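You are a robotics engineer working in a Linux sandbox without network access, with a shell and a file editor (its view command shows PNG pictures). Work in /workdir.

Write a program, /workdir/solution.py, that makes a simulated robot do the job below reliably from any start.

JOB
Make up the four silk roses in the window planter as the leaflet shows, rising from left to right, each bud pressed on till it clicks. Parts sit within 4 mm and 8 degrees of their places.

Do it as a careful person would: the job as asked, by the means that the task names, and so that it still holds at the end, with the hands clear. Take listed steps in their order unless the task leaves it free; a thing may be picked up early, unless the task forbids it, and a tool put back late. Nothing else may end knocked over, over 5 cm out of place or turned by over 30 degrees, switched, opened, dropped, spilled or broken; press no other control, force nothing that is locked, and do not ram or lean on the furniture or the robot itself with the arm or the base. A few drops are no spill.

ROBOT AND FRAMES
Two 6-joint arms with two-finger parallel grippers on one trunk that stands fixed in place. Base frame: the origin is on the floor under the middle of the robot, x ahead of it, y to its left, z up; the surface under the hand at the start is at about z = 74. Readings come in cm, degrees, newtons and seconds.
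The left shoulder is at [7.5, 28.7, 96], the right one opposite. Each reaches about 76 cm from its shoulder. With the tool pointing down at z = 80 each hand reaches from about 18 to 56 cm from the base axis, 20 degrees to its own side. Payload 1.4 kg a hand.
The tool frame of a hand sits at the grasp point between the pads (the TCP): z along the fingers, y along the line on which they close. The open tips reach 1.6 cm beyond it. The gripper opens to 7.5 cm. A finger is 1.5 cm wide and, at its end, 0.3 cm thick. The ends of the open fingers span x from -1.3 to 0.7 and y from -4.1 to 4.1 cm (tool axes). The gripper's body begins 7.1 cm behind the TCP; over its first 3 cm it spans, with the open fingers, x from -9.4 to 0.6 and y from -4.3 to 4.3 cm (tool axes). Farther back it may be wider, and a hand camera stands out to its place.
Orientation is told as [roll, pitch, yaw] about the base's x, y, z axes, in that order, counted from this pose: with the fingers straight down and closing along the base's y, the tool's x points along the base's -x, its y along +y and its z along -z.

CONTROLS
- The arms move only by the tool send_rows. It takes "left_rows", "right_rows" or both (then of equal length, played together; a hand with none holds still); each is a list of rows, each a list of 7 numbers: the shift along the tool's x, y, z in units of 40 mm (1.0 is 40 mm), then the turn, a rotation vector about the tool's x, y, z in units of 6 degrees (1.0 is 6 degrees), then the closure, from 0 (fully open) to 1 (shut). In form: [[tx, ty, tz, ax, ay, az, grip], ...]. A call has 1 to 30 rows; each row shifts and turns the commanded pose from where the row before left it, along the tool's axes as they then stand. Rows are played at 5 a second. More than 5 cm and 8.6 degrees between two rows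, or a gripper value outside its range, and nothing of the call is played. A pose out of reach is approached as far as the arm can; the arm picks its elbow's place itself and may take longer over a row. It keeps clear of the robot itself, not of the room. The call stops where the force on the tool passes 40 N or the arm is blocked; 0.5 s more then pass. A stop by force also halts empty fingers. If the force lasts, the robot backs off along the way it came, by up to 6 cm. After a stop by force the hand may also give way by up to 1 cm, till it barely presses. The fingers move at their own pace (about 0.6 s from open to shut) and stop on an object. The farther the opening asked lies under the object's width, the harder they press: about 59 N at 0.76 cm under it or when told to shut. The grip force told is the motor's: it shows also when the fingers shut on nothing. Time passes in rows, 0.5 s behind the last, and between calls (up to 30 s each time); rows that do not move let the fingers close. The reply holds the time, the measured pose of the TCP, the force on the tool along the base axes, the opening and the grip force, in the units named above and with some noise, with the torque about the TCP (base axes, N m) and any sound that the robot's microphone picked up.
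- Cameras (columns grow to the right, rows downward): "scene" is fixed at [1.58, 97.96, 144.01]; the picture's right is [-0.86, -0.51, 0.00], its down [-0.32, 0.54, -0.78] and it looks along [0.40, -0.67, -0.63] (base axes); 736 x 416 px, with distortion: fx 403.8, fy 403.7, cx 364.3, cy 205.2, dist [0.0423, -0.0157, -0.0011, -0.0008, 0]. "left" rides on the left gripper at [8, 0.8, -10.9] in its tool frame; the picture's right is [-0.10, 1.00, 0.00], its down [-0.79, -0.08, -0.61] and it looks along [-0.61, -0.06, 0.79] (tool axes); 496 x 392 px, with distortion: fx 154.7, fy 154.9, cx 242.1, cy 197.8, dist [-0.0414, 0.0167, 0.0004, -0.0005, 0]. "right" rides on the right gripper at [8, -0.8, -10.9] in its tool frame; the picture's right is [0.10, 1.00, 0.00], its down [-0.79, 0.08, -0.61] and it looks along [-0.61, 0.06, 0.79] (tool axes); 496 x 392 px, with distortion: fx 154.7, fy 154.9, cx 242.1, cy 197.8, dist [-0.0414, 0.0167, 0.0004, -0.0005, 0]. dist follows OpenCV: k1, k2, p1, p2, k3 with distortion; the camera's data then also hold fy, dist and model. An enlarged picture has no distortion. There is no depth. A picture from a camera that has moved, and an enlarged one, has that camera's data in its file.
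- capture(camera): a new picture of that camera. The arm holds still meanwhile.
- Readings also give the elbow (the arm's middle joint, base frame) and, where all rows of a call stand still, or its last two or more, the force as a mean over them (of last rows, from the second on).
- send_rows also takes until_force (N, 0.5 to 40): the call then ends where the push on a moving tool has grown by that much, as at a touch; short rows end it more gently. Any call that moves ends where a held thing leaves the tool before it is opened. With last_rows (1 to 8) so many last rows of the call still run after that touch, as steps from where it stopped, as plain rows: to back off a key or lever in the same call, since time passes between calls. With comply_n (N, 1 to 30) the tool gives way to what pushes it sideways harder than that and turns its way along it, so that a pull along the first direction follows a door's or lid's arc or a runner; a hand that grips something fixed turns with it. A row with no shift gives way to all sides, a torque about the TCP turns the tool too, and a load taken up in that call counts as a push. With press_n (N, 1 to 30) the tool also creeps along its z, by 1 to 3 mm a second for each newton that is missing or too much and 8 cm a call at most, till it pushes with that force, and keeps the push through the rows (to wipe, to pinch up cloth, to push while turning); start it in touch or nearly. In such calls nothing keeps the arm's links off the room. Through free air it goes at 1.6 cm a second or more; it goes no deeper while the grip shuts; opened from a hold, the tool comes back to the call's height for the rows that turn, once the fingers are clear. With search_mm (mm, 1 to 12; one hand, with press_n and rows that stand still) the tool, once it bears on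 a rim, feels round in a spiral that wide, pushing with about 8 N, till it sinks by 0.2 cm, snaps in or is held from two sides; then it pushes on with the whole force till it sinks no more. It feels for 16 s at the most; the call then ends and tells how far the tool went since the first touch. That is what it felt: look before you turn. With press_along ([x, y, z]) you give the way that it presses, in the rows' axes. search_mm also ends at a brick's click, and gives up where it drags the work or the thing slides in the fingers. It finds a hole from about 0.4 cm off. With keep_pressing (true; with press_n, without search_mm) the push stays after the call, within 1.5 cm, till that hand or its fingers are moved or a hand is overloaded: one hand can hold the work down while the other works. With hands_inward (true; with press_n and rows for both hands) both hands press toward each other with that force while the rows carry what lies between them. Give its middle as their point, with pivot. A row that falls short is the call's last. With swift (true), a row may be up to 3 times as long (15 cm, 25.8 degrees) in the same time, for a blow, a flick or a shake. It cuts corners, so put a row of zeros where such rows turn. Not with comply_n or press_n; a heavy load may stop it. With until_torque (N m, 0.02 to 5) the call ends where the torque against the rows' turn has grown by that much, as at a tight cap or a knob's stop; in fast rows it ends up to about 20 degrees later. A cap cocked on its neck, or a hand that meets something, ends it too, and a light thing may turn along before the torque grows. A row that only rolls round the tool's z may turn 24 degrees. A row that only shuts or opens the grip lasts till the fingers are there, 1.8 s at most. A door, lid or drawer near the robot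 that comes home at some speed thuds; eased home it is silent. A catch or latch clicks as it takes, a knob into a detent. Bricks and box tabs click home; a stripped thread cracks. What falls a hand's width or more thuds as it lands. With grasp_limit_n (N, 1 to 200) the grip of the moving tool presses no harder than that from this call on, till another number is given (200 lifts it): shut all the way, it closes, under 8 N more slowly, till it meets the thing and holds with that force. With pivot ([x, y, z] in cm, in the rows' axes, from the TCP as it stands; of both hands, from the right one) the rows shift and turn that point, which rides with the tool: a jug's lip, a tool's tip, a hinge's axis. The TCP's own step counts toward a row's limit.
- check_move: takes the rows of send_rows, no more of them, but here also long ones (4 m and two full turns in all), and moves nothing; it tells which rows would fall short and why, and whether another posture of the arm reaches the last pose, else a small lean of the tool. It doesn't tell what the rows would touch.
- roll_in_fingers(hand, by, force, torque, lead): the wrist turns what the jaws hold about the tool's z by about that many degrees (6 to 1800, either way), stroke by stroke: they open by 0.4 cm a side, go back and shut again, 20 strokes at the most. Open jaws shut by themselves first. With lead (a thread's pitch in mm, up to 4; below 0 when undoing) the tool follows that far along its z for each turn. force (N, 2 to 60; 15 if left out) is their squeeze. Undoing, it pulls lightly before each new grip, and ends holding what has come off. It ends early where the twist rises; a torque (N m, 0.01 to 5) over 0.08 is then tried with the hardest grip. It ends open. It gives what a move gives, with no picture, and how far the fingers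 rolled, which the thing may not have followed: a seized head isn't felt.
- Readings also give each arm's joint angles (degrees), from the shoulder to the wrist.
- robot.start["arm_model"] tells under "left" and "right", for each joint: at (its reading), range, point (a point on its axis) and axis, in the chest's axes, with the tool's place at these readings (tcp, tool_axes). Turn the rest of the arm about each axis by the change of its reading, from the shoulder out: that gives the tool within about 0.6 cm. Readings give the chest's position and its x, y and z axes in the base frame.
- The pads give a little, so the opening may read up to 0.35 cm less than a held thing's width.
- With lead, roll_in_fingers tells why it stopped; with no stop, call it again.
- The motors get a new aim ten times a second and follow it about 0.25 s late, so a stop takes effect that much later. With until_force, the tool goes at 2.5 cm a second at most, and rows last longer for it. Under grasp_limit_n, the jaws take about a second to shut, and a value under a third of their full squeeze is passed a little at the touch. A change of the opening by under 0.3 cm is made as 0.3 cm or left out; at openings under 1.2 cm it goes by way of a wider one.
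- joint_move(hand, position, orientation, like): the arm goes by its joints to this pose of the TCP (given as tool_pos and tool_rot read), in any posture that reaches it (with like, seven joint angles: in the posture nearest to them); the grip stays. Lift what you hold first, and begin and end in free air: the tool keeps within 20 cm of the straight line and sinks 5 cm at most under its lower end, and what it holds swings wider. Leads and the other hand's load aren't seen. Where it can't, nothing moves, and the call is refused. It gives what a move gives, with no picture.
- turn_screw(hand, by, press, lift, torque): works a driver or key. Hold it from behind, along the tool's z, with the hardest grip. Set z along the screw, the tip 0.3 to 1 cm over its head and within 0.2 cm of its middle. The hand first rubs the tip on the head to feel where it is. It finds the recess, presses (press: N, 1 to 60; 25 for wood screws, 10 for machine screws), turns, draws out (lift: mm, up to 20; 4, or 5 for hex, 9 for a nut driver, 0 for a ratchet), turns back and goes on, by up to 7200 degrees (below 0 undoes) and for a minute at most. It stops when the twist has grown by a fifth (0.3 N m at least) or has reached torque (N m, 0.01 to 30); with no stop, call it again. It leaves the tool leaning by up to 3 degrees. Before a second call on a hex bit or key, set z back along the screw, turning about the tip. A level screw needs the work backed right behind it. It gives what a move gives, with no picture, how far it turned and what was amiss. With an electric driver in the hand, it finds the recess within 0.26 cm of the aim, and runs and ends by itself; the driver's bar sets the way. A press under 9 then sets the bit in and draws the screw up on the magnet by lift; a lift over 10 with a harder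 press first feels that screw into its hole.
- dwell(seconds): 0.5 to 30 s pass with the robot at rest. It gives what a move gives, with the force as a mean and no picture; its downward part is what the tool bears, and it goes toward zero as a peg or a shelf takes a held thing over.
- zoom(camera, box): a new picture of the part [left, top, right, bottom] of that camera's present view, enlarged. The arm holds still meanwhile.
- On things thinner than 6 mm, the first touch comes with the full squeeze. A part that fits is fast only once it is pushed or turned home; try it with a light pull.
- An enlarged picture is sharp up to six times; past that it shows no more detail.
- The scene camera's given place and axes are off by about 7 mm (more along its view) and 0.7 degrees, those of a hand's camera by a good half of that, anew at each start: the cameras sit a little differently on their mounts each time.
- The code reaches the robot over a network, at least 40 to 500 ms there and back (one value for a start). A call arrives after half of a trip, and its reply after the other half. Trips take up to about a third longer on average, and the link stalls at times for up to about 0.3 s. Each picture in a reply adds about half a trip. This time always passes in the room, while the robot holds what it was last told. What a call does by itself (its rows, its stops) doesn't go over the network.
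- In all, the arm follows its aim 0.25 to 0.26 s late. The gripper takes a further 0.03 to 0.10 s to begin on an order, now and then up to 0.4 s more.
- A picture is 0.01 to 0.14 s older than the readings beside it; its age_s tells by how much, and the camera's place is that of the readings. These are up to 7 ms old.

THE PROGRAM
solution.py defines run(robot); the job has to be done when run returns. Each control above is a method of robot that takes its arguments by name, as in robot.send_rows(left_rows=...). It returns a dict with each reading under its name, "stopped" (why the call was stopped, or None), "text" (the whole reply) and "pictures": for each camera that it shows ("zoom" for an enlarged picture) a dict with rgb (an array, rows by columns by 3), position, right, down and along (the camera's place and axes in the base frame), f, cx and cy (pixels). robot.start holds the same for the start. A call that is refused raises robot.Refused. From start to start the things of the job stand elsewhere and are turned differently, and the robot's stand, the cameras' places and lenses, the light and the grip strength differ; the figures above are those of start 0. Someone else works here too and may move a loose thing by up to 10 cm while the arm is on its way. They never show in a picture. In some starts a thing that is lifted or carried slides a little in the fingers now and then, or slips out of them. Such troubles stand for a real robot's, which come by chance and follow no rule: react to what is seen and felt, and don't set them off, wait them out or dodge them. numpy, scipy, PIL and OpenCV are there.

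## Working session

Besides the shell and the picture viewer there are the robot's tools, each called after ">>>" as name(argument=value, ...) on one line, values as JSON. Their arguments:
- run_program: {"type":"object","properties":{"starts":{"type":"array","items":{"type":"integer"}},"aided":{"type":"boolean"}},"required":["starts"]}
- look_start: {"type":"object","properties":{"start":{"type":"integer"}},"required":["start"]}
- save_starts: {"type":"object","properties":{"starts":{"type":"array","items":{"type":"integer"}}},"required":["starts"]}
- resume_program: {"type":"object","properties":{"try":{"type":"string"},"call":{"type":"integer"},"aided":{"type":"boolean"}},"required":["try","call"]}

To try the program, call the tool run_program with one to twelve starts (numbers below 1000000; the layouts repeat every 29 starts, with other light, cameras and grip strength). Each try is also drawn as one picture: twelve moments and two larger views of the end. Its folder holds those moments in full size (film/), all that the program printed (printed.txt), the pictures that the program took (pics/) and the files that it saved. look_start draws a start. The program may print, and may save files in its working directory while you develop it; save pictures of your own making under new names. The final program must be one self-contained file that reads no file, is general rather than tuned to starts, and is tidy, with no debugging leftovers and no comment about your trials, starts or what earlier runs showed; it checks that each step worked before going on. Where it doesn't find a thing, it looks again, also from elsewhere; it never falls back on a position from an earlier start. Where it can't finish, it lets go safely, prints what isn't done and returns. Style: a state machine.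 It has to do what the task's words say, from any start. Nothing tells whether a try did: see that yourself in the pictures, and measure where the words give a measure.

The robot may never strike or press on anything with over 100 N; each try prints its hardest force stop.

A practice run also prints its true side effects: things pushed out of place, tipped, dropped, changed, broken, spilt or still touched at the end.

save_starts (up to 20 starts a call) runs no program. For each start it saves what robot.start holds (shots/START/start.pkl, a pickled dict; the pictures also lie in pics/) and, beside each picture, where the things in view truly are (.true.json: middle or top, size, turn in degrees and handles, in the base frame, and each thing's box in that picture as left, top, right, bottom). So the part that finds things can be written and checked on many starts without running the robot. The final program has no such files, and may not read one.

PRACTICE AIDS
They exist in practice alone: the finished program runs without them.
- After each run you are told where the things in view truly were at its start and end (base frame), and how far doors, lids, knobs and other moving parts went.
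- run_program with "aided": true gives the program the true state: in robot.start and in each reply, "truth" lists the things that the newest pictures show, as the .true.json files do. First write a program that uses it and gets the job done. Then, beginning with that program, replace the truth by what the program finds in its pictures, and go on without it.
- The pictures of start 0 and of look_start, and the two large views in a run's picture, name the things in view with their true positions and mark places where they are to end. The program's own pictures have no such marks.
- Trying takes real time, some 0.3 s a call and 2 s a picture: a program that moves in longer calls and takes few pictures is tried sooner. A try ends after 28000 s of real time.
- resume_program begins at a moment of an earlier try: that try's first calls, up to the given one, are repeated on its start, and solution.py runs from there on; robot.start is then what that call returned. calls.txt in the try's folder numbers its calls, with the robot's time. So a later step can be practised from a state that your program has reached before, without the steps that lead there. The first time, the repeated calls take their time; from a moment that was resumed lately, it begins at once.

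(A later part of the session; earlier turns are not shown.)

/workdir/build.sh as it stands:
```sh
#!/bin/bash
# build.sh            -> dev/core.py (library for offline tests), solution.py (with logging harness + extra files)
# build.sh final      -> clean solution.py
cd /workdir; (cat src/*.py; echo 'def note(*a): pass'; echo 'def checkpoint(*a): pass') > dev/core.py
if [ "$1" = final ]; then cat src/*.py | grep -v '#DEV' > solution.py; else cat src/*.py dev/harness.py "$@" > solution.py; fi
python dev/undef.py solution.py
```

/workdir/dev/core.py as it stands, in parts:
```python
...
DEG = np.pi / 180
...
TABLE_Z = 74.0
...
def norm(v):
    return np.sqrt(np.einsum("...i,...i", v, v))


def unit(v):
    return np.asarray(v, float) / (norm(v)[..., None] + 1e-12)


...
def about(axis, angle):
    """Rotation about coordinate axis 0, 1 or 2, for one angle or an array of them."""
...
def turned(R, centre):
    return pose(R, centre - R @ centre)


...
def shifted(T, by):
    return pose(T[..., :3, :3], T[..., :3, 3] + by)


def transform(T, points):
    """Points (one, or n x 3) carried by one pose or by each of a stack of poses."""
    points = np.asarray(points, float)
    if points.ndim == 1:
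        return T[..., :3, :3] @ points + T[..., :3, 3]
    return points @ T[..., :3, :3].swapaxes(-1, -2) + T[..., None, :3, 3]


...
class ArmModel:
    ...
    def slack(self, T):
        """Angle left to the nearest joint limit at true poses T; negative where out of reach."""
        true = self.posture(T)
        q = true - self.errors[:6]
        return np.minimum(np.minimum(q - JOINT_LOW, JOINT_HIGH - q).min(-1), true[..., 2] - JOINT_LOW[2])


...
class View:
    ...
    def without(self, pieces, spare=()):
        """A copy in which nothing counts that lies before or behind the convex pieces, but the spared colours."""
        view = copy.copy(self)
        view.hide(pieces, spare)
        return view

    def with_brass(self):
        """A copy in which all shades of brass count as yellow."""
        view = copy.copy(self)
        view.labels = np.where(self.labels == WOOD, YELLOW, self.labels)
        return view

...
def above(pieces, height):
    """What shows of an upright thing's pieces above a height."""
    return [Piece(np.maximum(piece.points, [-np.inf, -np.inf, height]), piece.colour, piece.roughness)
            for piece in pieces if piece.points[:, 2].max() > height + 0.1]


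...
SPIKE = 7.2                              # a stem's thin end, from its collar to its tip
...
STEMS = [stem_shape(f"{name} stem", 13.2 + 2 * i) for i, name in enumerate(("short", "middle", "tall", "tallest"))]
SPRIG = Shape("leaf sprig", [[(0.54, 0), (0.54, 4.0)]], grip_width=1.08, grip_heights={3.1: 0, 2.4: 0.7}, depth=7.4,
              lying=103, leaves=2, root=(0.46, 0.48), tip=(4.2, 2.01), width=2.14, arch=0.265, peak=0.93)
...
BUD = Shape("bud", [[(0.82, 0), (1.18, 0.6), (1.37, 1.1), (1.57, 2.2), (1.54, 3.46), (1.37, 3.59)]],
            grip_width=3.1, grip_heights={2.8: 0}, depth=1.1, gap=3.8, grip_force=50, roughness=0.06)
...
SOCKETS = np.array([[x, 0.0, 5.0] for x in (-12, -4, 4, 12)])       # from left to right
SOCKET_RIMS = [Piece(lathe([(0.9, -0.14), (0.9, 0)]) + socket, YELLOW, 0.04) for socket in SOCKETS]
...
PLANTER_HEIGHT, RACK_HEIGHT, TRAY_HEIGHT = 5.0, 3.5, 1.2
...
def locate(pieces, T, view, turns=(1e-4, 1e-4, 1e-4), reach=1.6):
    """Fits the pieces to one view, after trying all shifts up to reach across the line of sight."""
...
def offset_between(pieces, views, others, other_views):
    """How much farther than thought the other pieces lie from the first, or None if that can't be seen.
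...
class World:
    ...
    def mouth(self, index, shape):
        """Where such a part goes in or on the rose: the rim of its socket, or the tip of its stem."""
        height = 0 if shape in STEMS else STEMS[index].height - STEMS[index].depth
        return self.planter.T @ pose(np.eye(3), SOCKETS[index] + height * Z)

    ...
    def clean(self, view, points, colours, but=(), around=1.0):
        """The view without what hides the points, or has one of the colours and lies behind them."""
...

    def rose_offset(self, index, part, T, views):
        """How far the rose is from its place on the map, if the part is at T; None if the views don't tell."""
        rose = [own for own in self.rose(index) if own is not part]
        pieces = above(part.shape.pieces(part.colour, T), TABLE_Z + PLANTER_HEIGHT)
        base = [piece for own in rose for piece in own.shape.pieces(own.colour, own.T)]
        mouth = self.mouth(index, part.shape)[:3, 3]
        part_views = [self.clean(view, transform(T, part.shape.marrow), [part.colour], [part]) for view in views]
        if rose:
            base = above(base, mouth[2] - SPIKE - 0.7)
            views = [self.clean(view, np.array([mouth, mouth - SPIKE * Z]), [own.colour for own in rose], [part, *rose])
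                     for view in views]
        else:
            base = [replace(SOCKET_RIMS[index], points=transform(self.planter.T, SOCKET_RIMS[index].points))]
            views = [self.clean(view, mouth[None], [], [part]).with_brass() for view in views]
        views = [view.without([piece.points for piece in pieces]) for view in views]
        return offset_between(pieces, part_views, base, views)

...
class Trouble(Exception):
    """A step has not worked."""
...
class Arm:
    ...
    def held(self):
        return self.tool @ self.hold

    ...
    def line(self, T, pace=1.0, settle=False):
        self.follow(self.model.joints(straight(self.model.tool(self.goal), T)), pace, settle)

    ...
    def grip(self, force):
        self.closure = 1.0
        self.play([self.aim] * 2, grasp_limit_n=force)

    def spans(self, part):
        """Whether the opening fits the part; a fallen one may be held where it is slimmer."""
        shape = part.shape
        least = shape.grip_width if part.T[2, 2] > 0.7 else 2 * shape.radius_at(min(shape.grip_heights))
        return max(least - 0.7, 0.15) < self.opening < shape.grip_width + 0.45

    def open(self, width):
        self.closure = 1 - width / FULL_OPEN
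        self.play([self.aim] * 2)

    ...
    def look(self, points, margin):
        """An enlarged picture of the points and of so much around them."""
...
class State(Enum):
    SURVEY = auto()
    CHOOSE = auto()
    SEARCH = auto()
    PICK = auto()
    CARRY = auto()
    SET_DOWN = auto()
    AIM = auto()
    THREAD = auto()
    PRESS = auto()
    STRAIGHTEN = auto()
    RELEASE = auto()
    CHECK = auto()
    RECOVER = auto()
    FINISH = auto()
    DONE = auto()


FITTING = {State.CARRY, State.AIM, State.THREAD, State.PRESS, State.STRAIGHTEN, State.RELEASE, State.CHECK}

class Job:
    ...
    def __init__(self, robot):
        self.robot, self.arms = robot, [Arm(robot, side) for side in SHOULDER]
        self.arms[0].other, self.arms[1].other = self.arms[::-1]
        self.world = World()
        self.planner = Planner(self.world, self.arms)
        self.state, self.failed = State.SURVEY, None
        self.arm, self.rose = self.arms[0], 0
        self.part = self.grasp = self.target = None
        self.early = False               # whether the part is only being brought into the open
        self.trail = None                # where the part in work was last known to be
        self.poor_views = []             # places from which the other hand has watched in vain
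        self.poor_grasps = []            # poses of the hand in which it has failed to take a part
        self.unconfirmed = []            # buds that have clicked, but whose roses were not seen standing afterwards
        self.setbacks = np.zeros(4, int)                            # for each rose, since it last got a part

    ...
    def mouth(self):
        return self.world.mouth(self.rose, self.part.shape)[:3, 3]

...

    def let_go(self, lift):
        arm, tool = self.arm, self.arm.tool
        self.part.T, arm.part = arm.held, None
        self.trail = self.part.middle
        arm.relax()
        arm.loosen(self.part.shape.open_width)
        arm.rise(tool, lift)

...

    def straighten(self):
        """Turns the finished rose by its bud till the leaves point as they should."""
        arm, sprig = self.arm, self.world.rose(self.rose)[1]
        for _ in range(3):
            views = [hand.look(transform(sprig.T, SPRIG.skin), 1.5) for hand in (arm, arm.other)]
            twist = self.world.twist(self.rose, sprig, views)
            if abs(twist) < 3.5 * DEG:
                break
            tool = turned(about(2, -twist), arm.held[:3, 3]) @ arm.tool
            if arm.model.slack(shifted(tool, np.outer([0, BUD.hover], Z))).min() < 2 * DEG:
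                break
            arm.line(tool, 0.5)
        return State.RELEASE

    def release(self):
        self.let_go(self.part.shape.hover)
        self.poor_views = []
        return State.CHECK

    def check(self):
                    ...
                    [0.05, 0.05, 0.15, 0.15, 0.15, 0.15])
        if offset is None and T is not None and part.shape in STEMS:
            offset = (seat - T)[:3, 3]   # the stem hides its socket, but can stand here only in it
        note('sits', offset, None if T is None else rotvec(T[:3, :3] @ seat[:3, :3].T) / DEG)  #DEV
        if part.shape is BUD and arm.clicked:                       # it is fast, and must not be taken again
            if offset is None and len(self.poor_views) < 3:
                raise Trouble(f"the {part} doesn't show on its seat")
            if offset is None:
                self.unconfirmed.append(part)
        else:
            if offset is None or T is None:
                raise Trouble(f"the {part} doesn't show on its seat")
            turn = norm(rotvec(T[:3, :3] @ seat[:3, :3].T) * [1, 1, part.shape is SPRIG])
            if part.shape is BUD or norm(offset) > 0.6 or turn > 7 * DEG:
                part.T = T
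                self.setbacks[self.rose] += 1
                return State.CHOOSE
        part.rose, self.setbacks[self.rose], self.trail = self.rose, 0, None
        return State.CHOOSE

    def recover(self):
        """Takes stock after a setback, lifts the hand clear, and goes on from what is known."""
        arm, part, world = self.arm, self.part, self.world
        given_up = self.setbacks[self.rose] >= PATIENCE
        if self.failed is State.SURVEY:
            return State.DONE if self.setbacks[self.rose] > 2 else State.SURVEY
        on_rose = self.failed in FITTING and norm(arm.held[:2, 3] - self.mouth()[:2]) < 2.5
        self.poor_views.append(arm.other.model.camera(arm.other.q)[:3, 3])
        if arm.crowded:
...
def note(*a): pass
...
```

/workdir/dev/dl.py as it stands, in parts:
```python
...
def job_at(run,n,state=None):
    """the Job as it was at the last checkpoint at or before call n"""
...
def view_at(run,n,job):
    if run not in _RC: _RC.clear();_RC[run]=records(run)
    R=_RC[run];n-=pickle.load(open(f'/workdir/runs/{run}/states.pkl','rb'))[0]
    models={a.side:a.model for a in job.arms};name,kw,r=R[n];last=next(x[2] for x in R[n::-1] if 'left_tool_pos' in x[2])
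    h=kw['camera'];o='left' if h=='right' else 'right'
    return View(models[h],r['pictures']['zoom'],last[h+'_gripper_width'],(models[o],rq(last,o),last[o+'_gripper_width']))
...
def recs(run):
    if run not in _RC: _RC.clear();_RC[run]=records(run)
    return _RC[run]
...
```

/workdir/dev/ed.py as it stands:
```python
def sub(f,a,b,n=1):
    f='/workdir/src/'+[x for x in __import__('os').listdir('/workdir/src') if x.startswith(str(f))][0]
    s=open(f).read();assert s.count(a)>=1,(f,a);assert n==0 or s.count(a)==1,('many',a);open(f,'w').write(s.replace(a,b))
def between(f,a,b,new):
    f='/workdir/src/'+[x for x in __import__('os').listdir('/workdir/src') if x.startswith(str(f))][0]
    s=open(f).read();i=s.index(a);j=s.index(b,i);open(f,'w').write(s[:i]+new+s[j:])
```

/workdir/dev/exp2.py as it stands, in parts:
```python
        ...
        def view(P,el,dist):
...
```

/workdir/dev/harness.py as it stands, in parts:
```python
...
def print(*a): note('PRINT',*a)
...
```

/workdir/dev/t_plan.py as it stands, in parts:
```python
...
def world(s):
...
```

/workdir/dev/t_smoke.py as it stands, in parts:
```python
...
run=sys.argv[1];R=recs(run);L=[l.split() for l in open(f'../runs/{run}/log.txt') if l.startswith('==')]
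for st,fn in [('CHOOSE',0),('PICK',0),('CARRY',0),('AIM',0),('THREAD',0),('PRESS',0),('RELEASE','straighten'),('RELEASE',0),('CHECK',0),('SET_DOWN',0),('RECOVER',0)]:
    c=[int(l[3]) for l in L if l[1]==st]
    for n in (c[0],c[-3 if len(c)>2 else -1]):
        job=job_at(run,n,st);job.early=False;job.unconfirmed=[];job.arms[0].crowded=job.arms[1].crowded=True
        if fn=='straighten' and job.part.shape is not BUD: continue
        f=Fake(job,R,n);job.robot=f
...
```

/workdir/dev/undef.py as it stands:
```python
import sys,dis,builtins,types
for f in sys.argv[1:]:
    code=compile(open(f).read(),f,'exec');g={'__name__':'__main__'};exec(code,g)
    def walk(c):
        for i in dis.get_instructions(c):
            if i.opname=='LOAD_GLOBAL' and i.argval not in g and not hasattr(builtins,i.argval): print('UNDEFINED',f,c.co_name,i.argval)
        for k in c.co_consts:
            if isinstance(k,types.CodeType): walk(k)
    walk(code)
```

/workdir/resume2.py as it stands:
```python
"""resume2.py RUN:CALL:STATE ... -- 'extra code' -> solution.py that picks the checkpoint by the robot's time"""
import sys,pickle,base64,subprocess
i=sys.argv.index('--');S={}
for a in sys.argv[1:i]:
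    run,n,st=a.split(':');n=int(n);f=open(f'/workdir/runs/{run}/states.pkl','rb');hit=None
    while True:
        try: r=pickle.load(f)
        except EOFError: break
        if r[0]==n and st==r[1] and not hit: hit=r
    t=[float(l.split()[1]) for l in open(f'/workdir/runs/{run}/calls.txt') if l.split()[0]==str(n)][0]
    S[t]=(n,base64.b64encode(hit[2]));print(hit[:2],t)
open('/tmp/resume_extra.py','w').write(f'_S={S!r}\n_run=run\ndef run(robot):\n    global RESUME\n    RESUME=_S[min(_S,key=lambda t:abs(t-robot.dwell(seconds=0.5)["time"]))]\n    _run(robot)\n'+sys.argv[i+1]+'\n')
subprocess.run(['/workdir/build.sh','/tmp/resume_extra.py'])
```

```bash
cd /workdir; sed -n '/^class Part/,/def find_leaflet/p' src/50_world.py | head -150; sed -n '/def twist/,$p' src/50_world.py;  sed -n '/def confirm_planter/,/^$/p' src/50_world.py
```

```text
class Part:
    shape: Shape
    colour: int
    T: np.ndarray = None                 # None while it is lost or in a hand
    rose: int = None                     # which rose it is part of, once it sits there

    def __str__(self):
        return COLOUR_NAMES[self.colour] + self.shape.name

    @property
    def middle(self):
        return transform(self.T, self.shape.middle)

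    def pieces(self):
        return self.shape.pieces(self.colour)

    def like(self, other):
        return (self.shape, self.colour) == (other.shape, other.colour)


STANDING = [1e-4, 1e-4, 0.3, 0.6, 0.6, 0.3]                        # spreads for fit_outline
ON_TABLE = [1e-4, 1e-4, 0.05, 0.6, 0.6, 0.05]
LEANING = [1.5 * DEG, 1.5 * DEG, 1e-4, 0.5, 0.5, 0.15]
ANYHOW = [0.4, 0.4, 0.4, 0.6, 0.6, 0.6]
RESTARTS = [about(axis, angle * DEG) for angle in (180, 90, -90, 30, -30, 180) for axis in range(3)]
# The robot's deck, which overhangs the table's edge, its mast and the columns under its shoulders.
DECK = Block(np.eye(4), [-20, -42.4, 79.5], [15.5, 42.4, 85])
DECK_SHADE = Block(np.eye(4), [-20, -43.6, 80], [16.7, 43.6, 86.2])  # all that it hides, with its trim
ROBOT_BLOCKS = [DECK, Block(np.eye(4), [-12, -6, 0], [4, 6, 200]),
                *(Block(pose(np.eye(3), top), [-5.6, -5.6, -20], [5.6, 5.6, 5.6], 5.6) for top in SHOULDER.values())]


def colour_share(labels, colour):
    """For labels (views by places), how far the views agree that each place has the colour."""
    yes = (labels == colour).sum(0)
    no = ((labels == PLAIN) | (labels == WOOD) & (colour != WOOD)).sum(0)
    return yes / (yes + 1.5 * no + 0.8) * (yes > 1)


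def plan_view(views, z, cell, low=WORK_LOW, high=WORK_HIGH):
    """A grid over the table at height z, and each view's labels on it."""
    x, y = np.meshgrid(*(np.arange(a, b, cell) for a, b in zip(low, high)), indexing="ij")
    grid = np.stack([x, y, np.full(x.shape, z)], -1)
    labels = np.full((len(views), *x.shape), HIDDEN, np.uint8)
    for view, own in zip(views, labels):
        to_camera = view.T[:3, :3].T @ np.array([cell * Y, cell * X, grid[0, 0] - view.eye]).T
        warped = cv2.warpPerspective(view.labels, view.K @ to_camera, x.shape[::-1], borderValue=HIDDEN,
                                     flags=cv2.INTER_NEAREST | cv2.WARP_INVERSE_MAP)
        depth = x * view.T[0, 2] + y * view.T[1, 2] + view.depth(z * Z)
        np.copyto(own, warped, where=(depth > 2) & (depth < 62))
    return grid, labels


def match_figure(share, grid, centres, half):
    """Finds rectangles of these half sizes and centres, in a row from left to right, in a plan view.

    Returns how well they stand out and their pose on the table.
    """
    cell = norm(grid[1, 0] - grid[0, 0])
    steps = np.arange(-int(15 / cell), int(15 / cell) + 1) * cell
    offsets = np.stack(np.meshgrid(steps, steps, indexing="ij"), -1)
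    best = -1, None
    for R in about(2, np.arange(-150, -29, 2) * DEG):
        beyond = np.min([np.maximum(*(abs(offsets @ R[:2, :2] - centre) - half).T).T for centre in centres], 0)
        inside, border = np.clip(0.5 - beyond / cell, 0, 1), (beyond > 0) & (beyond < 1.2)
        kernel = (inside / inside.sum() - 0.6 * border / border.sum()).astype(np.float32)
        scores = cv2.filter2D(share.astype(np.float32) ** 2, -1, kernel, borderType=cv2.BORDER_REPLICATE)
        if scores.max() > best[0]:
            best = scores.max(), pose(R, [*grid.reshape(-1, 3)[scores.argmax(), :2], TABLE_Z])
    return best


def best_views(views, point, count):
    """Views that show the point large, from directions that differ."""
    views = [view for view in views if view.label_at(point) != HIDDEN]
    merit = np.array([view.f ** 0.5 / norm(point - view.eye) for view in views])
    chosen = []
    while len(chosen) < min(count, len(views)):
        chosen.append(views[merit.argmax()])
        merit[merit.argmax()] = -1
        merit *= [min(0.3 + angle_between(view.eye - point, chosen[-1].eye - point), 1) for view in views]
    return chosen


def views_of(views, ends):
    """The best views of either end of a long thing."""
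    return list(dict.fromkeys(view for end in ends for view in best_views(views, end, 4)))


def guess_poses(shape, anchors, share, grid):
    """A few unlike poses, each with its score, in which the shape just fills the places that have its colour."""
    cell, origin = norm(grid[1, 0, 0] - grid[0, 0, 0]), grid[0, 0, 0]
    turns, anchor = shape.attitudes(), shape.body[0].mean(0)
    strides = np.array(share.strides) // share.itemsize
    inside, outside = (np.rint((points - anchor) @ turns.swapaxes(1, 2) / cell).astype(int) @ strides
                       for points in (shape.marrow, shape.halo))
    scores = np.array([share.take(inside + index, mode="clip").mean(1)
                       - share.take(outside + index, mode="clip").mean(1) / 2
                       for index in np.rint((anchors - origin) / cell).astype(int) @ strides])
    lowest = anchors[:, 2:] + (turns[:, 2] @ (shape.skin - anchor).T).min(1) - TABLE_Z
    scores *= (lowest > -0.6) & (lowest < PLANTER_HEIGHT + 0.5)
    poses, scores, guesses = pose(turns, anchors[scores.argmax(0)] - turns @ anchor), scores.max(0), []
    for kind in (turns[:, 2, 2] > 0.999, turns[:, 2, 2] < -0.999, True, True, True):
        best = (scores * kind).argmax()
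        guesses.append((scores[best], shape, poses[best]))
        scores = scores * (angle_between(turns[:, :, 2], turns[best, :, 2]) > 35 * DEG)
    return guesses


class World:
    """Where things are."""

    def __init__(self):
        self.parts = [Part(shape, GREEN) for shape in STEMS + [SPRIG] * 4 + [CALYX] * 4]
        self.parts += [Part(shape, colour) for shape in (RING, BUD) for colour in ROSE_COLOURS]
        self.planter = self.rack = self.leaflet = self.table = None
        self.planter_sure, self.trays = False, []

    @property
    def mapped(self):
        return bool(self.planter and self.rack and self.leaflet)

    def placed(self, but=()):
        return [part for part in self.parts if part.T is not None and part not in but]

    def rose(self, index):
        """The parts that sit on this rose, from the stem up."""
        return [part for part in self.parts if part.rose == index]

    def mouth(self, index, shape):
        """Where such a part goes in or on the rose: the rim of its socket, or the tip of its stem."""
        height = 0 if shape in STEMS else STEMS[index].height - STEMS[index].depth
        return self.planter.T @ pose(np.eye(3), SOCKETS[index] + height * Z)

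    def perch(self, part):
        """The rose on which a loose part hangs, if any."""
        return next((index for index in range(4) if norm((part.T - self.mouth(index, part.shape))[:2, 3]) < 1
                     and part.T[2, 2] > 0.9), None)

    def loose_like(self, pattern, index):
        """The loose parts of the pattern's kind that this rose may get: one that hangs on it, else those on no rose."""
        parts = [part for part in self.placed() if part.like(pattern) and part.rose is None]
        return ([part for part in parts if self.perch(part) == index]
                or [part for part in parts if self.perch(part) is None])

    def set_planter(self, T):
        for part in self.placed():
            if part.rose is not None:
                part.T = T @ inverse(self.planter.T) @ part.T
        self.planter = Block(T, [*-PLANTER_HALF, 0], [*PLANTER_HALF, PLANTER_HEIGHT])
    def twist(self, index, part, views):
        """How far a leafy part on this rose is turned from its place on the map; zero if the views don't tell."""
        skin, half = transform(part.T, part.shape.skin), np.pi / part.shape.leaves
        views = [self.clean(view, skin, [GREEN], [part, self.rose(index)[0]]) for view in views]
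        by_spin = [[locate(part.pieces(), T, view, (0.01, 0.01, 0.15), reach=0.8) for view in views]
                   for T in part.T @ spun(np.arange(-half, half, 10 * DEG))]
        fit = max(max(by_spin, key=lambda fits: sum(fit.merit for fit in fits)), key=lambda fit: fit.merit)
        note('twist', fit, rotvec(fit.T[:3, :3] @ part.T[:3, :3].T)[2] / DEG, np.array([sum(f.merit for f in fits) for fits in by_spin]).round())  #DEV
        return rotvec(fit.T[:3, :3] @ part.T[:3, :3].T)[2] if fit.merit > 5 else 0.0


    def confirm_planter(self, view):
        """Puts the planter's place in doubt if the view shows that its sockets aren't there."""
        view = self.clean(view, transform(self.planter.T, SOCKETS), []).with_brass()
        fit = locate(SOCKET_RIMS, self.planter.T, view, reach=0.8)
        note('planter there', fit)  #DEV
        if fit.sought[0] > 6 and fit.agreement < 0.2 and view.f > 7 * norm(self.planter.T[:3, 3] - view.eye):
            self.planter_sure = False
        return self.planter_sure
```

```bash
cd /workdir; sed -n '/def clean/,/^$/p' src/50_world.py; sed -n '/def without/,/^$/p;/def with_brass/,/^$/p' src/20_view.py; sed -n '/^class Fit/,/^def /p' src/25_shapes.py
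```

```text
    def clean(self, view, points, colours, but=(), around=1.0):
        """The view without what hides the points, or has one of the colours and lies behind them."""
        middle = points.mean(0)
        sight, size = middle - view.eye, norm(points - middle).max()
        ends = points + 0.5 * unit(view.eye - points)
        ends[:, 2] = np.maximum(ends[:, 2], self.ground(middle)) + 0.3
        cover = [block.corners for block in (self.planter, self.rack, *self.trays)
                 if block.crossed(view.eye, ends).any()]
        cover += [DECK_SHADE.corners] if DECK_SHADE.crossed(view.eye, points).any() else []
        behind = [(YELLOW, transform(self.planter.T, rim.points)) for rim in SOCKET_RIMS]
        for part in self.placed(but):
            line = part.middle - view.eye
            if angle_between(line, sight) < part.shape.extent / norm(line) + (size + around) / norm(sight):
                pieces = [transform(part.T, piece.points) for piece in part.pieces()]
                cover += pieces if norm(line) < norm(sight) else []
                behind += [(part.colour, piece) for piece in pieces]
        view = view.without_moss(transform(self.planter.T, MOSS)).without(cover)
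        for colour in set(colours):
            view.hide([piece for own, piece in behind if own == colour], spare=list(set(colours) - {colour}))
        return view

    def without(self, pieces, spare=()):
        """A copy in which nothing counts that lies before or behind the convex pieces, but the spared colours."""
        view = copy.copy(self)
        view.hide(pieces, spare)
        return view

    def with_brass(self):
        """A copy in which all shades of brass count as yellow."""
        view = copy.copy(self)
        view.labels = np.where(self.labels == WOOD, YELLOW, self.labels)
        return view

    def without_moss(self, piece):
        """A copy in which the planter's dull green top, this piece, counts as plain, and shadows on it not at all."""
        view, green = copy.copy(self), (self.labels == GREEN) & (self.silhouette([piece]) > 0)
        _, saturation, value = self.shades() if green.any() else np.zeros(3)
        if (dull := green & (saturation < 0.4)).any():
            moss = green & (saturation < min(np.median(saturation[dull]), 0.34) + 0.08)
            view.labels = np.where(moss, PLAIN, view.labels)
            view.labels[green & (value < 0.65 * np.median(value[dull]))] = HIDDEN
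        return view

class Fit:
    T: np.ndarray
    found: np.ndarray                    # for each view, the length of outline that lies on an edge
    sought: np.ndarray                   # for each view, the length of outline in sight
    doubt: float                         # how far off its place may still be

    @property
    def agreement(self):
        return self.found.sum() / (self.sought.sum() + 0.5)

    @property
    def merit(self):
        return self.found.sum() * self.agreement ** 3


def fit_outline(pieces, T, views, spread, slack=0.6, steps=7, blur=0.03):
```

```bash
cd /workdir; cp -r src dev/src_027; python - <<'E'
import sys;sys.path.insert(0,'dev')
from ed import *
between(50,"    def rose_offset(self","    def twist(self",'''    def socket_in(self, views, index, but):
        """The rim of this rose's socket, and the views made ready for finding it."""
        rim = replace(SOCKET_RIMS[index], points=transform(self.planter.T, SOCKET_RIMS[index].points))
        centre = transform(self.planter.T, SOCKETS[[index]])
        return [rim], [self.clean(view, centre, [], but).with_brass() for view in views]

    def head_in(self, views, index, but):
        """The pieces of this rose from its collar up, and the views made ready for finding them."""
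        rose, spike = self.rose(index), self.mouth(index, BUD)[:3, 3] - np.outer([0, SPIKE], Z)
        head = above([piece for own in rose for piece in own.shape.pieces(own.colour, own.T)], spike[1, 2] - 0.7)
        return head, [self.clean(view, spike, [own.colour for own in rose], [*but, *rose]) for view in views]

    def rose_offset(self, index, part, T, views):
        """How far the rose is from its place on the map, if the part is at T; None if the views don't tell."""
        pieces = above(part.shape.pieces(part.colour, T), TABLE_Z + PLANTER_HEIGHT)
        part_views = [self.clean(view, transform(T, part.shape.marrow), [part.colour], [part]) for view in views]
        base, views = (self.socket_in if part.shape in STEMS else self.head_in)(views, index, [part])
        views = [view.without([piece.points for piece in pieces]) for view in views]
        return offset_between(pieces, part_views, base, views)

    def lean(self, index, views):
        """How far this rose's head stands out of plumb, as far as the views tell; each tells it across its sight."""
        rim, rim_views = self.socket_in(views, index, self.rose(index)[:2])
        head, head_views = self.head_in(views, index, [])
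        directions, offsets = [*0.25 * np.eye(3)], [0, 0, 0]
        for rim_view, head_view in zip(rim_views, head_views):
            fits = locate(rim, np.eye(4), rim_view), locate(head, np.eye(4), head_view)
            note(' plumb', *fits, fits[0].T[:3, 3], fits[1].T[:3, 3], 'sight', rim[0].points.mean(0) - rim_view.eye)  #DEV
            if all(fit.agreement > 0.5 for fit in fits):
                directions.append(unit(np.cross(rim[0].points.mean(0) - rim_view.eye, Z)))
                offsets.append(directions[-1] @ (fits[1].T - fits[0].T)[:3, 3])
        note('lean', index, np.linalg.lstsq(directions, offsets, rcond=None)[0], np.array(offsets[3:]))  #DEV
        return np.linalg.lstsq(directions, offsets, rcond=None)[0]

''')
between(80,"    def straighten(self","    def release(self",'''    def straighten(self):
        """Moves the finished rose by its bud till it stands upright and its leaves point as they should."""
        arm, sprig = self.arm, self.world.rose(self.rose)[1]
        for _ in range(3):
            self.part.T = arm.held
            views = [hand.look(transform(sprig.T, SPRIG.skin), 1.5) for hand in (arm, arm.other)]
            twist, lean = self.world.twist(self.rose, sprig, views), self.see_lean()
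            if abs(twist) < 3.5 * DEG and norm(lean) < 0.15:
                break
            tool = shifted(turned(about(2, -twist), arm.held[:3, 3]) @ arm.tool, -lean)
            if arm.model.slack(shifted(tool, np.outer([0, BUD.hover], Z))).min() < 2 * DEG:
                break
            arm.line(tool, 0.5)
        return State.RELEASE

''')
sub(80,'''    def let_go(self''','''    def see_lean(self):
        ends = transform(self.world.rose(self.rose)[0].T, STEMS[self.rose].skin)
        return self.world.lean(self.rose, [hand.look(ends, 2) for hand in self.arms])

    def let_go(self''')
sub(80,'''                self.unconfirmed.append(part)
''','''                self.unconfirmed.append(part)
            elif self.regrips[self.rose] < 3 and norm(self.see_lean()) > 0.22:
                return State.REGRIP
''')
sub(80,'''    def recover(self''','''    def regrip(self):
        """Takes a finished rose by its bud again, since it has come to lean in its socket."""
        arm = self.arm
        self.regrips[self.rose] += 1
        arm.open(BUD.open_width)
        arm.line(shifted(arm.tool, self.see_lean() + ((self.target - arm.held)[2, 3] + 0.3) * Z), 0.3)
        arm.grip(BUD.grip_force / 2)
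        if not arm.spans(self.part):
            raise Trouble(f"the fingers have missed the {self.part}")
        arm.part = self.part
        return State.STRAIGHTEN

    def recover(self''')
sub(80,'''    RECOVER = auto()''','''    REGRIP = auto()
    RECOVER = auto()''')
sub(80,'''State.STRAIGHTEN, State.RELEASE, State.CHECK}''','''State.STRAIGHTEN, State.RELEASE, State.CHECK,
           State.REGRIP}''')
sub(80,'''        self.setbacks = np.zeros''','''        self.regrips = np.zeros(4, int)
        self.setbacks = np.zeros''')
E
grep -n "world.twist\|rose_offset" src/*.py; python resume2.py 027_start125:828:CHECK -- 'def patch(job):
    job.regrips=np.zeros(4,int)
'
```

```text
src/50_world.py:410:    def rose_offset(self, index, part, T, views):
src/80_job.py:359:            offset = world.rose_offset(self.rose, part, arm.held, views)
src/80_job.py:409:            twist, lean = self.world.twist(self.rose, sprig, views), self.see_lean()
src/80_job.py:432:            part.T = seat @ spun(world.twist(self.rose, part, views))
src/80_job.py:433:        offset = world.rose_offset(self.rose, part, part.T, views)
(828, 'CHECK') 1882.1
```

```bash
cd /workdir/dev; sed -i "s/job.unconfirmed=\[\];/job.unconfirmed=[];job.regrips=np.zeros(4,int);/; s/('CHECK',0),/('CHECK',0),('CHECK','regrip'),/; s/if fn=='straighten' and/if fn and/" t_smoke.py; python t_smoke.py 024_start56 2>&1 | grep -v "^   " | tail -12; cat > t_lean.py <<'E'
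from dl import *
import core
out=[]
core.note=lambda *a:out.append(a)
for run in sys.argv[1:]:
    L=[l.split() for l in open(f'../runs/{run}/log.txt') if l.startswith('==')];R=recs(run)
    for k,l in enumerate(L):
        if l[1]=='CARRY' and int(l[-1])>=16:
            n=int(l[3]);job=job_at(run,n,'CARRY');z=[i for i in range(n+1,int(L[k+1][3])+1) if R[i][0]=='zoom']
            if not z: continue
            v=view_at(run,z[0],job);s=''
            for i in range(4):
                out.clear();job.world.lean(i,[v]);a=out[0]
                s+=f' | {a[1].agreement:.2f}/{a[1].sought[0]:.1f} {a[2].agreement:.2f}/{a[2].sought[0]:4.1f} {str(out[1][3]):8s}'
            print(run,n,s)
E
python t_lean.py 027_start125 027_start116 027_start119 027_start126
```

```text
PRESS 703 State.STRAIGHTEN
PRESS 788 State.STRAIGHTEN
RELEASE 795 State.RELEASE
RELEASE 107 State.CHECK
RELEASE 795 State.CHECK
CHECK 110 State.CHOOSE
CHECK 798 State.CHOOSE
CHECK 798 State.STRAIGHTEN
SET_DOWN 340 trouble the leaf sprig has not stayed as it was set down
SET_DOWN 340 trouble the leaf sprig has not stayed as it was set down
RECOVER 349 State.SEARCH
RECOVER 349 State.SEARCH
027_start125 619  | 0.34/4.0 0.92/20.3 []       | 0.79/5.3 0.80/27.0 [0.]     | 0.79/5.4 0.89/36.4 [-0.07]  | 0.81/3.3 0.00/ 0.0 []      
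027_start125 659  | 0.15/5.7 0.79/25.6 []       | 0.80/5.6 0.82/30.1 [0.02]   | 0.80/5.6 0.89/40.9 [0.]     | 0.76/3.0 0.82/24.4 [-0.02] 
027_start125 734  | 0.00/0.0 0.85/ 3.0 []       | 0.00/0.0 0.78/23.0 []       | 0.84/5.1 0.90/36.0 [0.03]   | 0.80/4.9 0.88/37.6 [0.01]  
027_start125 812  | 0.00/0.0 0.00/ 0.0 []       | 0.00/0.0 0.79/ 5.4 []       | 0.00/0.0 0.82/29.1 []       | 0.78/5.5 0.92/34.3 [0.05]  
027_start116 702  | 0.54/5.3 0.86/25.7 [-0.02]  | 0.78/5.3 0.86/42.7 [0.01]   | 0.84/5.4 0.88/44.2 [-0.05]  | 0.88/5.1 0.72/13.3 [-0.05] 
027_start116 735  | 0.00/5.6 0.78/29.0 []       | 0.47/5.7 0.83/29.7 []       | 0.00/0.0 0.86/29.5 []       | 0.00/0.0 0.95/14.9 []      
027_start116 767  | 0.00/1.3 0.79/16.3 []       | 0.18/2.4 0.83/28.9 []       | 0.72/3.6 0.88/31.2 [0.]     | 0.77/3.9 0.86/31.2 [-0.04] 
027_start116 781  | 0.00/2.8 0.79/17.6 []       | 0.33/3.4 0.82/28.3 []       | 0.77/4.5 0.69/30.8 [-0.02]  | 0.82/5.3 0.86/30.8 [-0.05] 
027_start116 815  | 0.00/0.0 0.00/ 0.0 []       | 0.00/0.0 0.00/ 0.0 []       | 0.00/0.0 0.94/14.6 []       | 0.64/5.3 0.88/31.2 [0.01]  
027_start119 600  | 0.09/5.8 0.84/31.7 []       | 0.00/0.0 0.79/25.6 []       | 0.00/0.0 0.89/12.9 []       | 0.00/0.0 0.00/ 0.0 []      
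027_start119 629  | 0.00/0.0 0.87/11.6 []       | 0.80/4.5 0.88/32.1 [0.02]   | 0.83/4.5 0.90/32.9 [0.02]   | 0.87/4.1 0.83/16.6 [0.06]  
027_start119 661  | 0.00/0.0 0.00/ 0.0 []       | 0.00/0.0 0.86/13.2 []       | 0.74/3.1 0.87/34.6 [0.04]   | 0.69/4.0 0.87/37.6 [0.03]  
027_start119 713  | 0.00/0.0 0.00/ 0.0 []       | 0.00/0.0 0.00/ 0.0 []       | 0.00/0.0 0.94/16.9 []       | 0.74/5.6 0.87/33.4 [0.04]  
027_start126 670  | 0.71/5.0 0.88/20.8 [-0.05]  | 0.75/4.8 0.83/32.2 [-0.09]  | 0.81/3.5 0.89/15.0 [-0.1]   | 0.87/4.7 0.00/ 0.0 []      
027_start126 743  | 0.00/0.0 0.88/ 9.9 []       | 0.77/4.7 0.88/32.4 [-0.04]  | 0.82/5.1 0.89/37.1 [-0.1]   | 0.80/4.2 0.78/20.4 [-0.17] 
027_start126 776  | 0.00/0.0 0.00/ 0.0 []       | 0.00/0.0 0.90/15.8 []       | 0.77/5.1 0.86/34.9 [-0.14]  | 0.58/2.2 0.87/35.9 [-0.14] 
027_start126 812  | 0.81/4.6 0.85/16.5 [0.11]   | 0.78/5.5 0.82/21.6 [0.16]   | 0.78/5.6 0.89/23.8 [0.11]   | 0.73/3.2 0.85/17.9 [0.09]  
```

```bash
cd /workdir; python - <<'E'
import sys;sys.path.insert(0,'dev')
from ed import *
between(50,"    def lean(self","    def twist(self",'''    def overhang(self, index, view):
        """How far this rose's head stands beside its socket, across the line of sight; None if that can't be seen."""
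        sights = self.socket_in([view], index, self.rose(index)[:2]), self.head_in([view], index, [])
        rim, head = (locate(pieces, np.eye(4), views[0]) for pieces, views in sights)
        across = unit(np.cross(transform(self.planter.T, SOCKETS[index]) - view.eye, Z))
        note(' plumb', index, rim, head, across @ (head.T - rim.T)[:3, 3], across)  #DEV
        return across @ (head.T - rim.T)[:3, 3] if min(rim.agreement, head.agreement) > 0.5 else None

    def lean(self, index, fellows, views):
        """How far this rose's head is out of plumb, as far as the views tell. Its fellows show a camera's own tilt."""
        directions, offsets = [*0.25 * np.eye(3)], [0, 0, 0]
        for view in views:
            own, *others = (self.overhang(rose, view) for rose in (index, *fellows))
            if own is not None:
                directions.append(unit(np.cross(transform(self.planter.T, SOCKETS[index]) - view.eye, Z)))
                offsets.append(own - np.median([0, *(other for other in others if other is not None)]))
        note('lean', index, np.linalg.lstsq(directions, offsets, rcond=None)[0], np.array(offsets[3:]))  #DEV
        return np.linalg.lstsq(directions, offsets, rcond=None)[0]

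''')
between(80,"    def see_lean(self","    def let_go(self",'''    def see_lean(self):
        roses = sorted(range(4), key=lambda rose: abs(rose - self.rose))[:3]
        stems = np.vstack([transform(self.world.rose(rose)[0].T, STEMS[rose].skin) for rose in roses])
        return self.world.lean(self.rose, roses[1:], [hand.look(stems, 2) for hand in self.arms])

''')
E
python resume2.py 027_start125:828:CHECK -- 'def patch(job):
    job.regrips=np.zeros(4,int)
'; cd dev;  python t_smoke.py 024_start56 2>&1 | grep -v "^   " | tail -10
```

```text
(828, 'CHECK') 1882.1
RELEASE 795 State.RELEASE
RELEASE 107 State.CHECK
RELEASE 795 State.CHECK
CHECK 110 State.CHOOSE
CHECK 798 State.CHOOSE
CHECK 798 State.STRAIGHTEN
SET_DOWN 340 trouble the leaf sprig has not stayed as it was set down
SET_DOWN 340 trouble the leaf sprig has not stayed as it was set down
RECOVER 349 State.SEARCH
RECOVER 349 State.SEARCH
```

>>> resume_program(try="027_start125", call=828)

```text
start 125: the program ran to its end; ended at 1916 s after 28 calls; force stops 0; side effects: none; picture: runs/028_start125/film.png
truly, at the start (base frame, cm): window planter middle [40.2, 25.5, 76.5], turned -89.0 degrees; short rose stem middle [45.2, 51.1, 81.4], turned -89.0 degrees; leaf sprig middle [21.8, 59.8, 76.0], turned -38.0 degrees; rose calyx middle [49.2, 21.2, 74.8], turned 120.0 degrees; yellow petal ring middle [49.1, 3.2, 75.2], turned 165.0 degrees; middle rose stem middle [45.0, 60.1, 82.4], turned -89.0 degrees; leaf sprig middle [32.0, 52.3, 77.2], turned -76.0 degrees; rose calyx middle [29.5, 41.2, 74.8], turned 70.0 degrees; pink petal ring middle [40.5, -7.8, 75.2], turned 131.0 degrees; tall rose stem middle [45.3, 46.6, 83.4], turned -89.0 degrees; leaf sprig middle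 [34.8, 70.6, 76.0], turned -87.0 degrees; rose calyx middle [20.2, 36.5, 74.8], turned 78.0 degrees; red petal ring middle [21.0, 4.2, 75.2], turned -6.0 degrees; tallest rose stem middle [45.1, 55.6, 84.4], turned -89.0 degrees; leaf sprig middle [55.6, 54.9, 76.0], turned 84.0 degrees; rose calyx middle [53.2, 33.9, 74.8], turned -89.0 degrees
truly, at the end (base frame, cm): window planter middle [40.2, 25.5, 76.5], turned -89.0 degrees; short rose stem middle [40.1, 37.5, 82.0], turned -132.0 degrees; leaf sprig middle [40.2, 21.4, 87.2], turned -40.0 degrees; rose calyx middle [40.0, 37.4, 86.0], turned -158.0 degrees; yellow petal ring middle [40.1, 37.5, 88.0], turned 152.0 degrees; middle rose stem middle [40.1, 29.5, 83.0], turned -72.0 degrees; leaf sprig middle [40.2, 29.5, 85.2], turned 141.0 degrees; rose calyx middle [40.3, 29.4, 88.0], turned -25.0 degrees; pink petal ring middle [40.2, 29.5, 90.0], turned -153.0 degrees; tall rose stem middle [40.2, 21.5, 84.0], turned -97.0 degrees; leaf sprig middle [40.1, 37.5, 83.2], turned 138.0 degrees; rose calyx middle [40.3, 13.3, 92.0], turned -92.0 degrees; red petal ring middle [40.2, 21.4, 92.0], turned -14.0 degrees; tallest rose stem middle [40.3, 13.4, 85.0], turned -155.0 degrees; leaf sprig middle [40.3, 13.4, 89.2], turned -39.0 degrees; rose calyx middle [40.1, 21.4, 90.0], turned -156.0 degrees
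```

```bash
cd /workdir; cut -c1-140 runs/028_start125/log.txt; ./build.sh
```

```text
== CHECK call 828 t 1882 cpu 1 done 19
 pair <0.83 3.6/3.9 d0.15 #1> <0.76 18.1/23.4 d0.13 #2> [-0.13  0.09 -0.25] [-0.04  0.1  -0.02] sight [ 12.27  -7.35 -14.79]
 pair <0.87 4.8/5.0 d0.14 #3> <0.68 14.9/21.5 d0.14 #4> [-0.41  0.24 -0.32] [-0.35  0.15 -0.13] sight [ 16.77  22.54 -11.14]
 offset [ 0.12 -0.01  0.16] res 0.01
 see <0.35 4.3/12.0 d0.14 #5> [-0.14  0.09 -0.23]
sits [ 0.12 -0.01  0.16] None
 plumb 3 <0.81 4.6/5.2 d0.15 #6> <0.77 28.2/36.3 d0.13 #7> 0.32 [-0.51 -0.86  0.  ]
 plumb 2 <0.44 0.9/1.5 d0.15 #8> <0.82 25.0/29.9 d0.11 #9> 0.07 [ 0.05 -1.    0.  ]
 plumb 1 <0.00 0.0/0.0 d0.15 #10> <0.82 8.9/10.3 d0.14 #11> -0.04 [ 0.58 -0.81  0.  ]
 plumb 3 <0.87 4.2/4.3 d0.15 #12> <0.72 21.3/29.3 d0.14 #13> -0.15 [ 0.8 -0.6  0. ]
 plumb 2 <0.79 3.5/4.0 d0.15 #14> <0.80 25.2/31.0 d0.14 #15> -0.01 [ 0.88 -0.48  0.  ]
 plumb 1 <0.83 3.7/3.9 d0.15 #16> <0.74 18.3/24.1 d0.15 #17> 0.02 [ 0.92 -0.4   0.  ]
lean 3 [-0.3  -0.17  0.  ] [ 0.32 -0.15]
== REGRIP call 832 t 1882 cpu 2 done 19
 plumb 3 <0.81 4.4/5.0 d0.15 #18> <0.75 27.4/36.0 d0.13 #19> 0.31 [-0.51 -0.86  0.  ]
 plumb 2 <0.44 0.9/1.5 d0.15 #20> <0.81 24.8/30.0 d0.12 #21> 0.06 [ 0.05 -1.    0.  ]
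 plumb 1 <0.00 0.0/0.0 d0.15 #22> <0.82 8.8/10.3 d0.14 #23> -0.03 [ 0.58 -0.81  0.  ]
 plumb 3 <0.87 4.2/4.3 d0.15 #24> <0.73 20.8/28.2 d0.14 #25> -0.14 [ 0.8 -0.6  0. ]
 plumb 2 <0.80 3.7/4.2 d0.15 #26> <0.79 25.1/31.2 d0.14 #27> -0.01 [ 0.88 -0.48  0.  ]
 plumb 1 <0.88 3.6/3.7 d0.15 #28> <0.77 18.7/23.9 d0.15 #29> 0.03 [ 0.92 -0.4   0.  ]
lean 3 [-0.29 -0.17  0.  ] [ 0.31 -0.14]
== STRAIGHTEN call 837 t 1894 cpu 3 done 19
twist <0.94 21.1/22.0 d0.13 #30> -3.62 [ 0.  0.  1.  0.  0.  0.  1. 14. 25. 25.  8.  1.  0.  0.  0.  0.  0.  0.]
 plumb 3 <0.86 4.6/4.9 d0.14 #31> <0.81 29.8/36.5 d0.13 #32> 0.18 [-0.5  -0.87  0.  ]
 plumb 2 <0.82 5.0/5.6 d0.14 #33> <0.80 27.6/33.9 d0.11 #34> 0.10 [ 0.07 -1.    0.  ]
 plumb 1 <0.00 0.0/0.0 d0.15 #35> <0.69 7.7/10.7 d0.13 #36> 0.04 [ 0.59 -0.81  0.  ]
 plumb 3 <0.88 4.3/4.3 d0.15 #37> <0.74 22.0/29.2 d0.14 #38> -0.09 [ 0.8 -0.6  0. ]
 plumb 2 <0.79 3.7/4.2 d0.15 #39> <0.81 26.4/32.0 d0.14 #40> -0.00 [ 0.88 -0.48  0.  ]
 plumb 1 <0.83 3.7/3.9 d0.15 #41> <0.76 19.0/24.5 d0.15 #42> 0.02 [ 0.92 -0.4   0.  ]
lean 3 [-0.15 -0.06  0.  ] [ 0.13 -0.09]
twist <0.93 20.6/21.6 d0.13 #43> -0.03 [ 0.  1.  0.  0.  0.  0.  0.  2. 24. 24. 24.  3.  1.  0.  0.  0.  0.  0.]
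 plumb 3 <0.79 4.6/5.4 d0.14 #44> <0.87 32.9/37.1 d0.12 #45> 0.12 [-0.44 -0.9   0.  ]
 plumb 2 <0.76 5.0/6.1 d0.14 #46> <0.80 27.4/33.6 d0.11 #47> 0.09 [ 0.14 -0.99  0.  ]
 plumb 1 <0.00 0.0/0.0 d0.15 #48> <0.75 11.1/14.4 d0.13 #49> 0.07 [ 0.62 -0.78  0.  ]
 plumb 3 <0.87 4.2/4.3 d0.15 #50> <0.80 23.6/29.1 d0.14 #51> 0.03 [ 0.8 -0.6  0. ]
 plumb 2 <0.78 3.7/4.2 d0.15 #52> <0.81 26.2/32.1 d0.14 #53> 0.00 [ 0.88 -0.48  0.  ]
 plumb 1 <0.83 3.6/3.9 d0.15 #54> <0.74 18.9/24.8 d0.15 #55> 0.03 [ 0.92 -0.4   0.  ]
lean 3 [-0.02 -0.07  0.  ] [0.08 0.03]
== RELEASE call 846 t 1898 cpu 5 done 19
== CHECK call 849 t 1905 cpu 5 done 19
 pair <0.84 3.9/4.1 d0.14 #56> <0.92 23.3/25.0 d0.13 #57> [ 0.02  0.27 -0.11] [0.15 0.22 0.06] sight [ 12.44  -6.29 -15.3 ]
 pair <0.85 4.8/5.1 d0.14 #58> <0.80 18.4/22.4 d0.14 #59> [-0.16  0.09 -0.29] [-0.15  0.08 -0.03] sight [ 16.8   22.54 -11.09]
 offset [0.02 0.   0.27] res 0.01
 see <0.34 4.2/11.8 d0.15 #60> [-0.79 -0.34 -0.77]
sits [0.02 0.   0.27] None
 plumb 3 <0.79 4.7/5.4 d0.15 #61> <0.86 29.9/34.2 d0.13 #62> 0.06 [-0.45 -0.89  0.  ]
 plumb 2 <0.44 1.1/1.9 d0.15 #63> <0.83 24.9/29.3 d0.12 #64> 0.08 [ 0.14 -0.99  0.  ]
 plumb 1 <0.00 0.0/0.0 d0.15 #65> <0.83 9.6/11.0 d0.14 #66> -0.00 [ 0.62 -0.78  0.  ]
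 plumb 3 <0.83 4.0/4.3 d0.15 #67> <0.85 25.3/29.4 d0.14 #68> 0.01 [ 0.8 -0.6  0. ]
 plumb 2 <0.76 3.6/4.2 d0.15 #69> <0.80 25.6/31.5 d0.14 #70> -0.02 [ 0.88 -0.48  0.  ]
 plumb 1 <0.83 3.6/3.9 d0.15 #71> <0.76 19.0/24.4 d0.15 #72> 0.02 [ 0.92 -0.4   0.  ]
lean 3 [-0.03 -0.05  0.  ] [0.06 0.01]
== CHOOSE call 853 t 1905 cpu 6 done 20
== FINISH call 853 t 1905 cpu 6 done 20
PRINT All four roses are made up.
END done 20 t 1916.00 cpu 6.09
```

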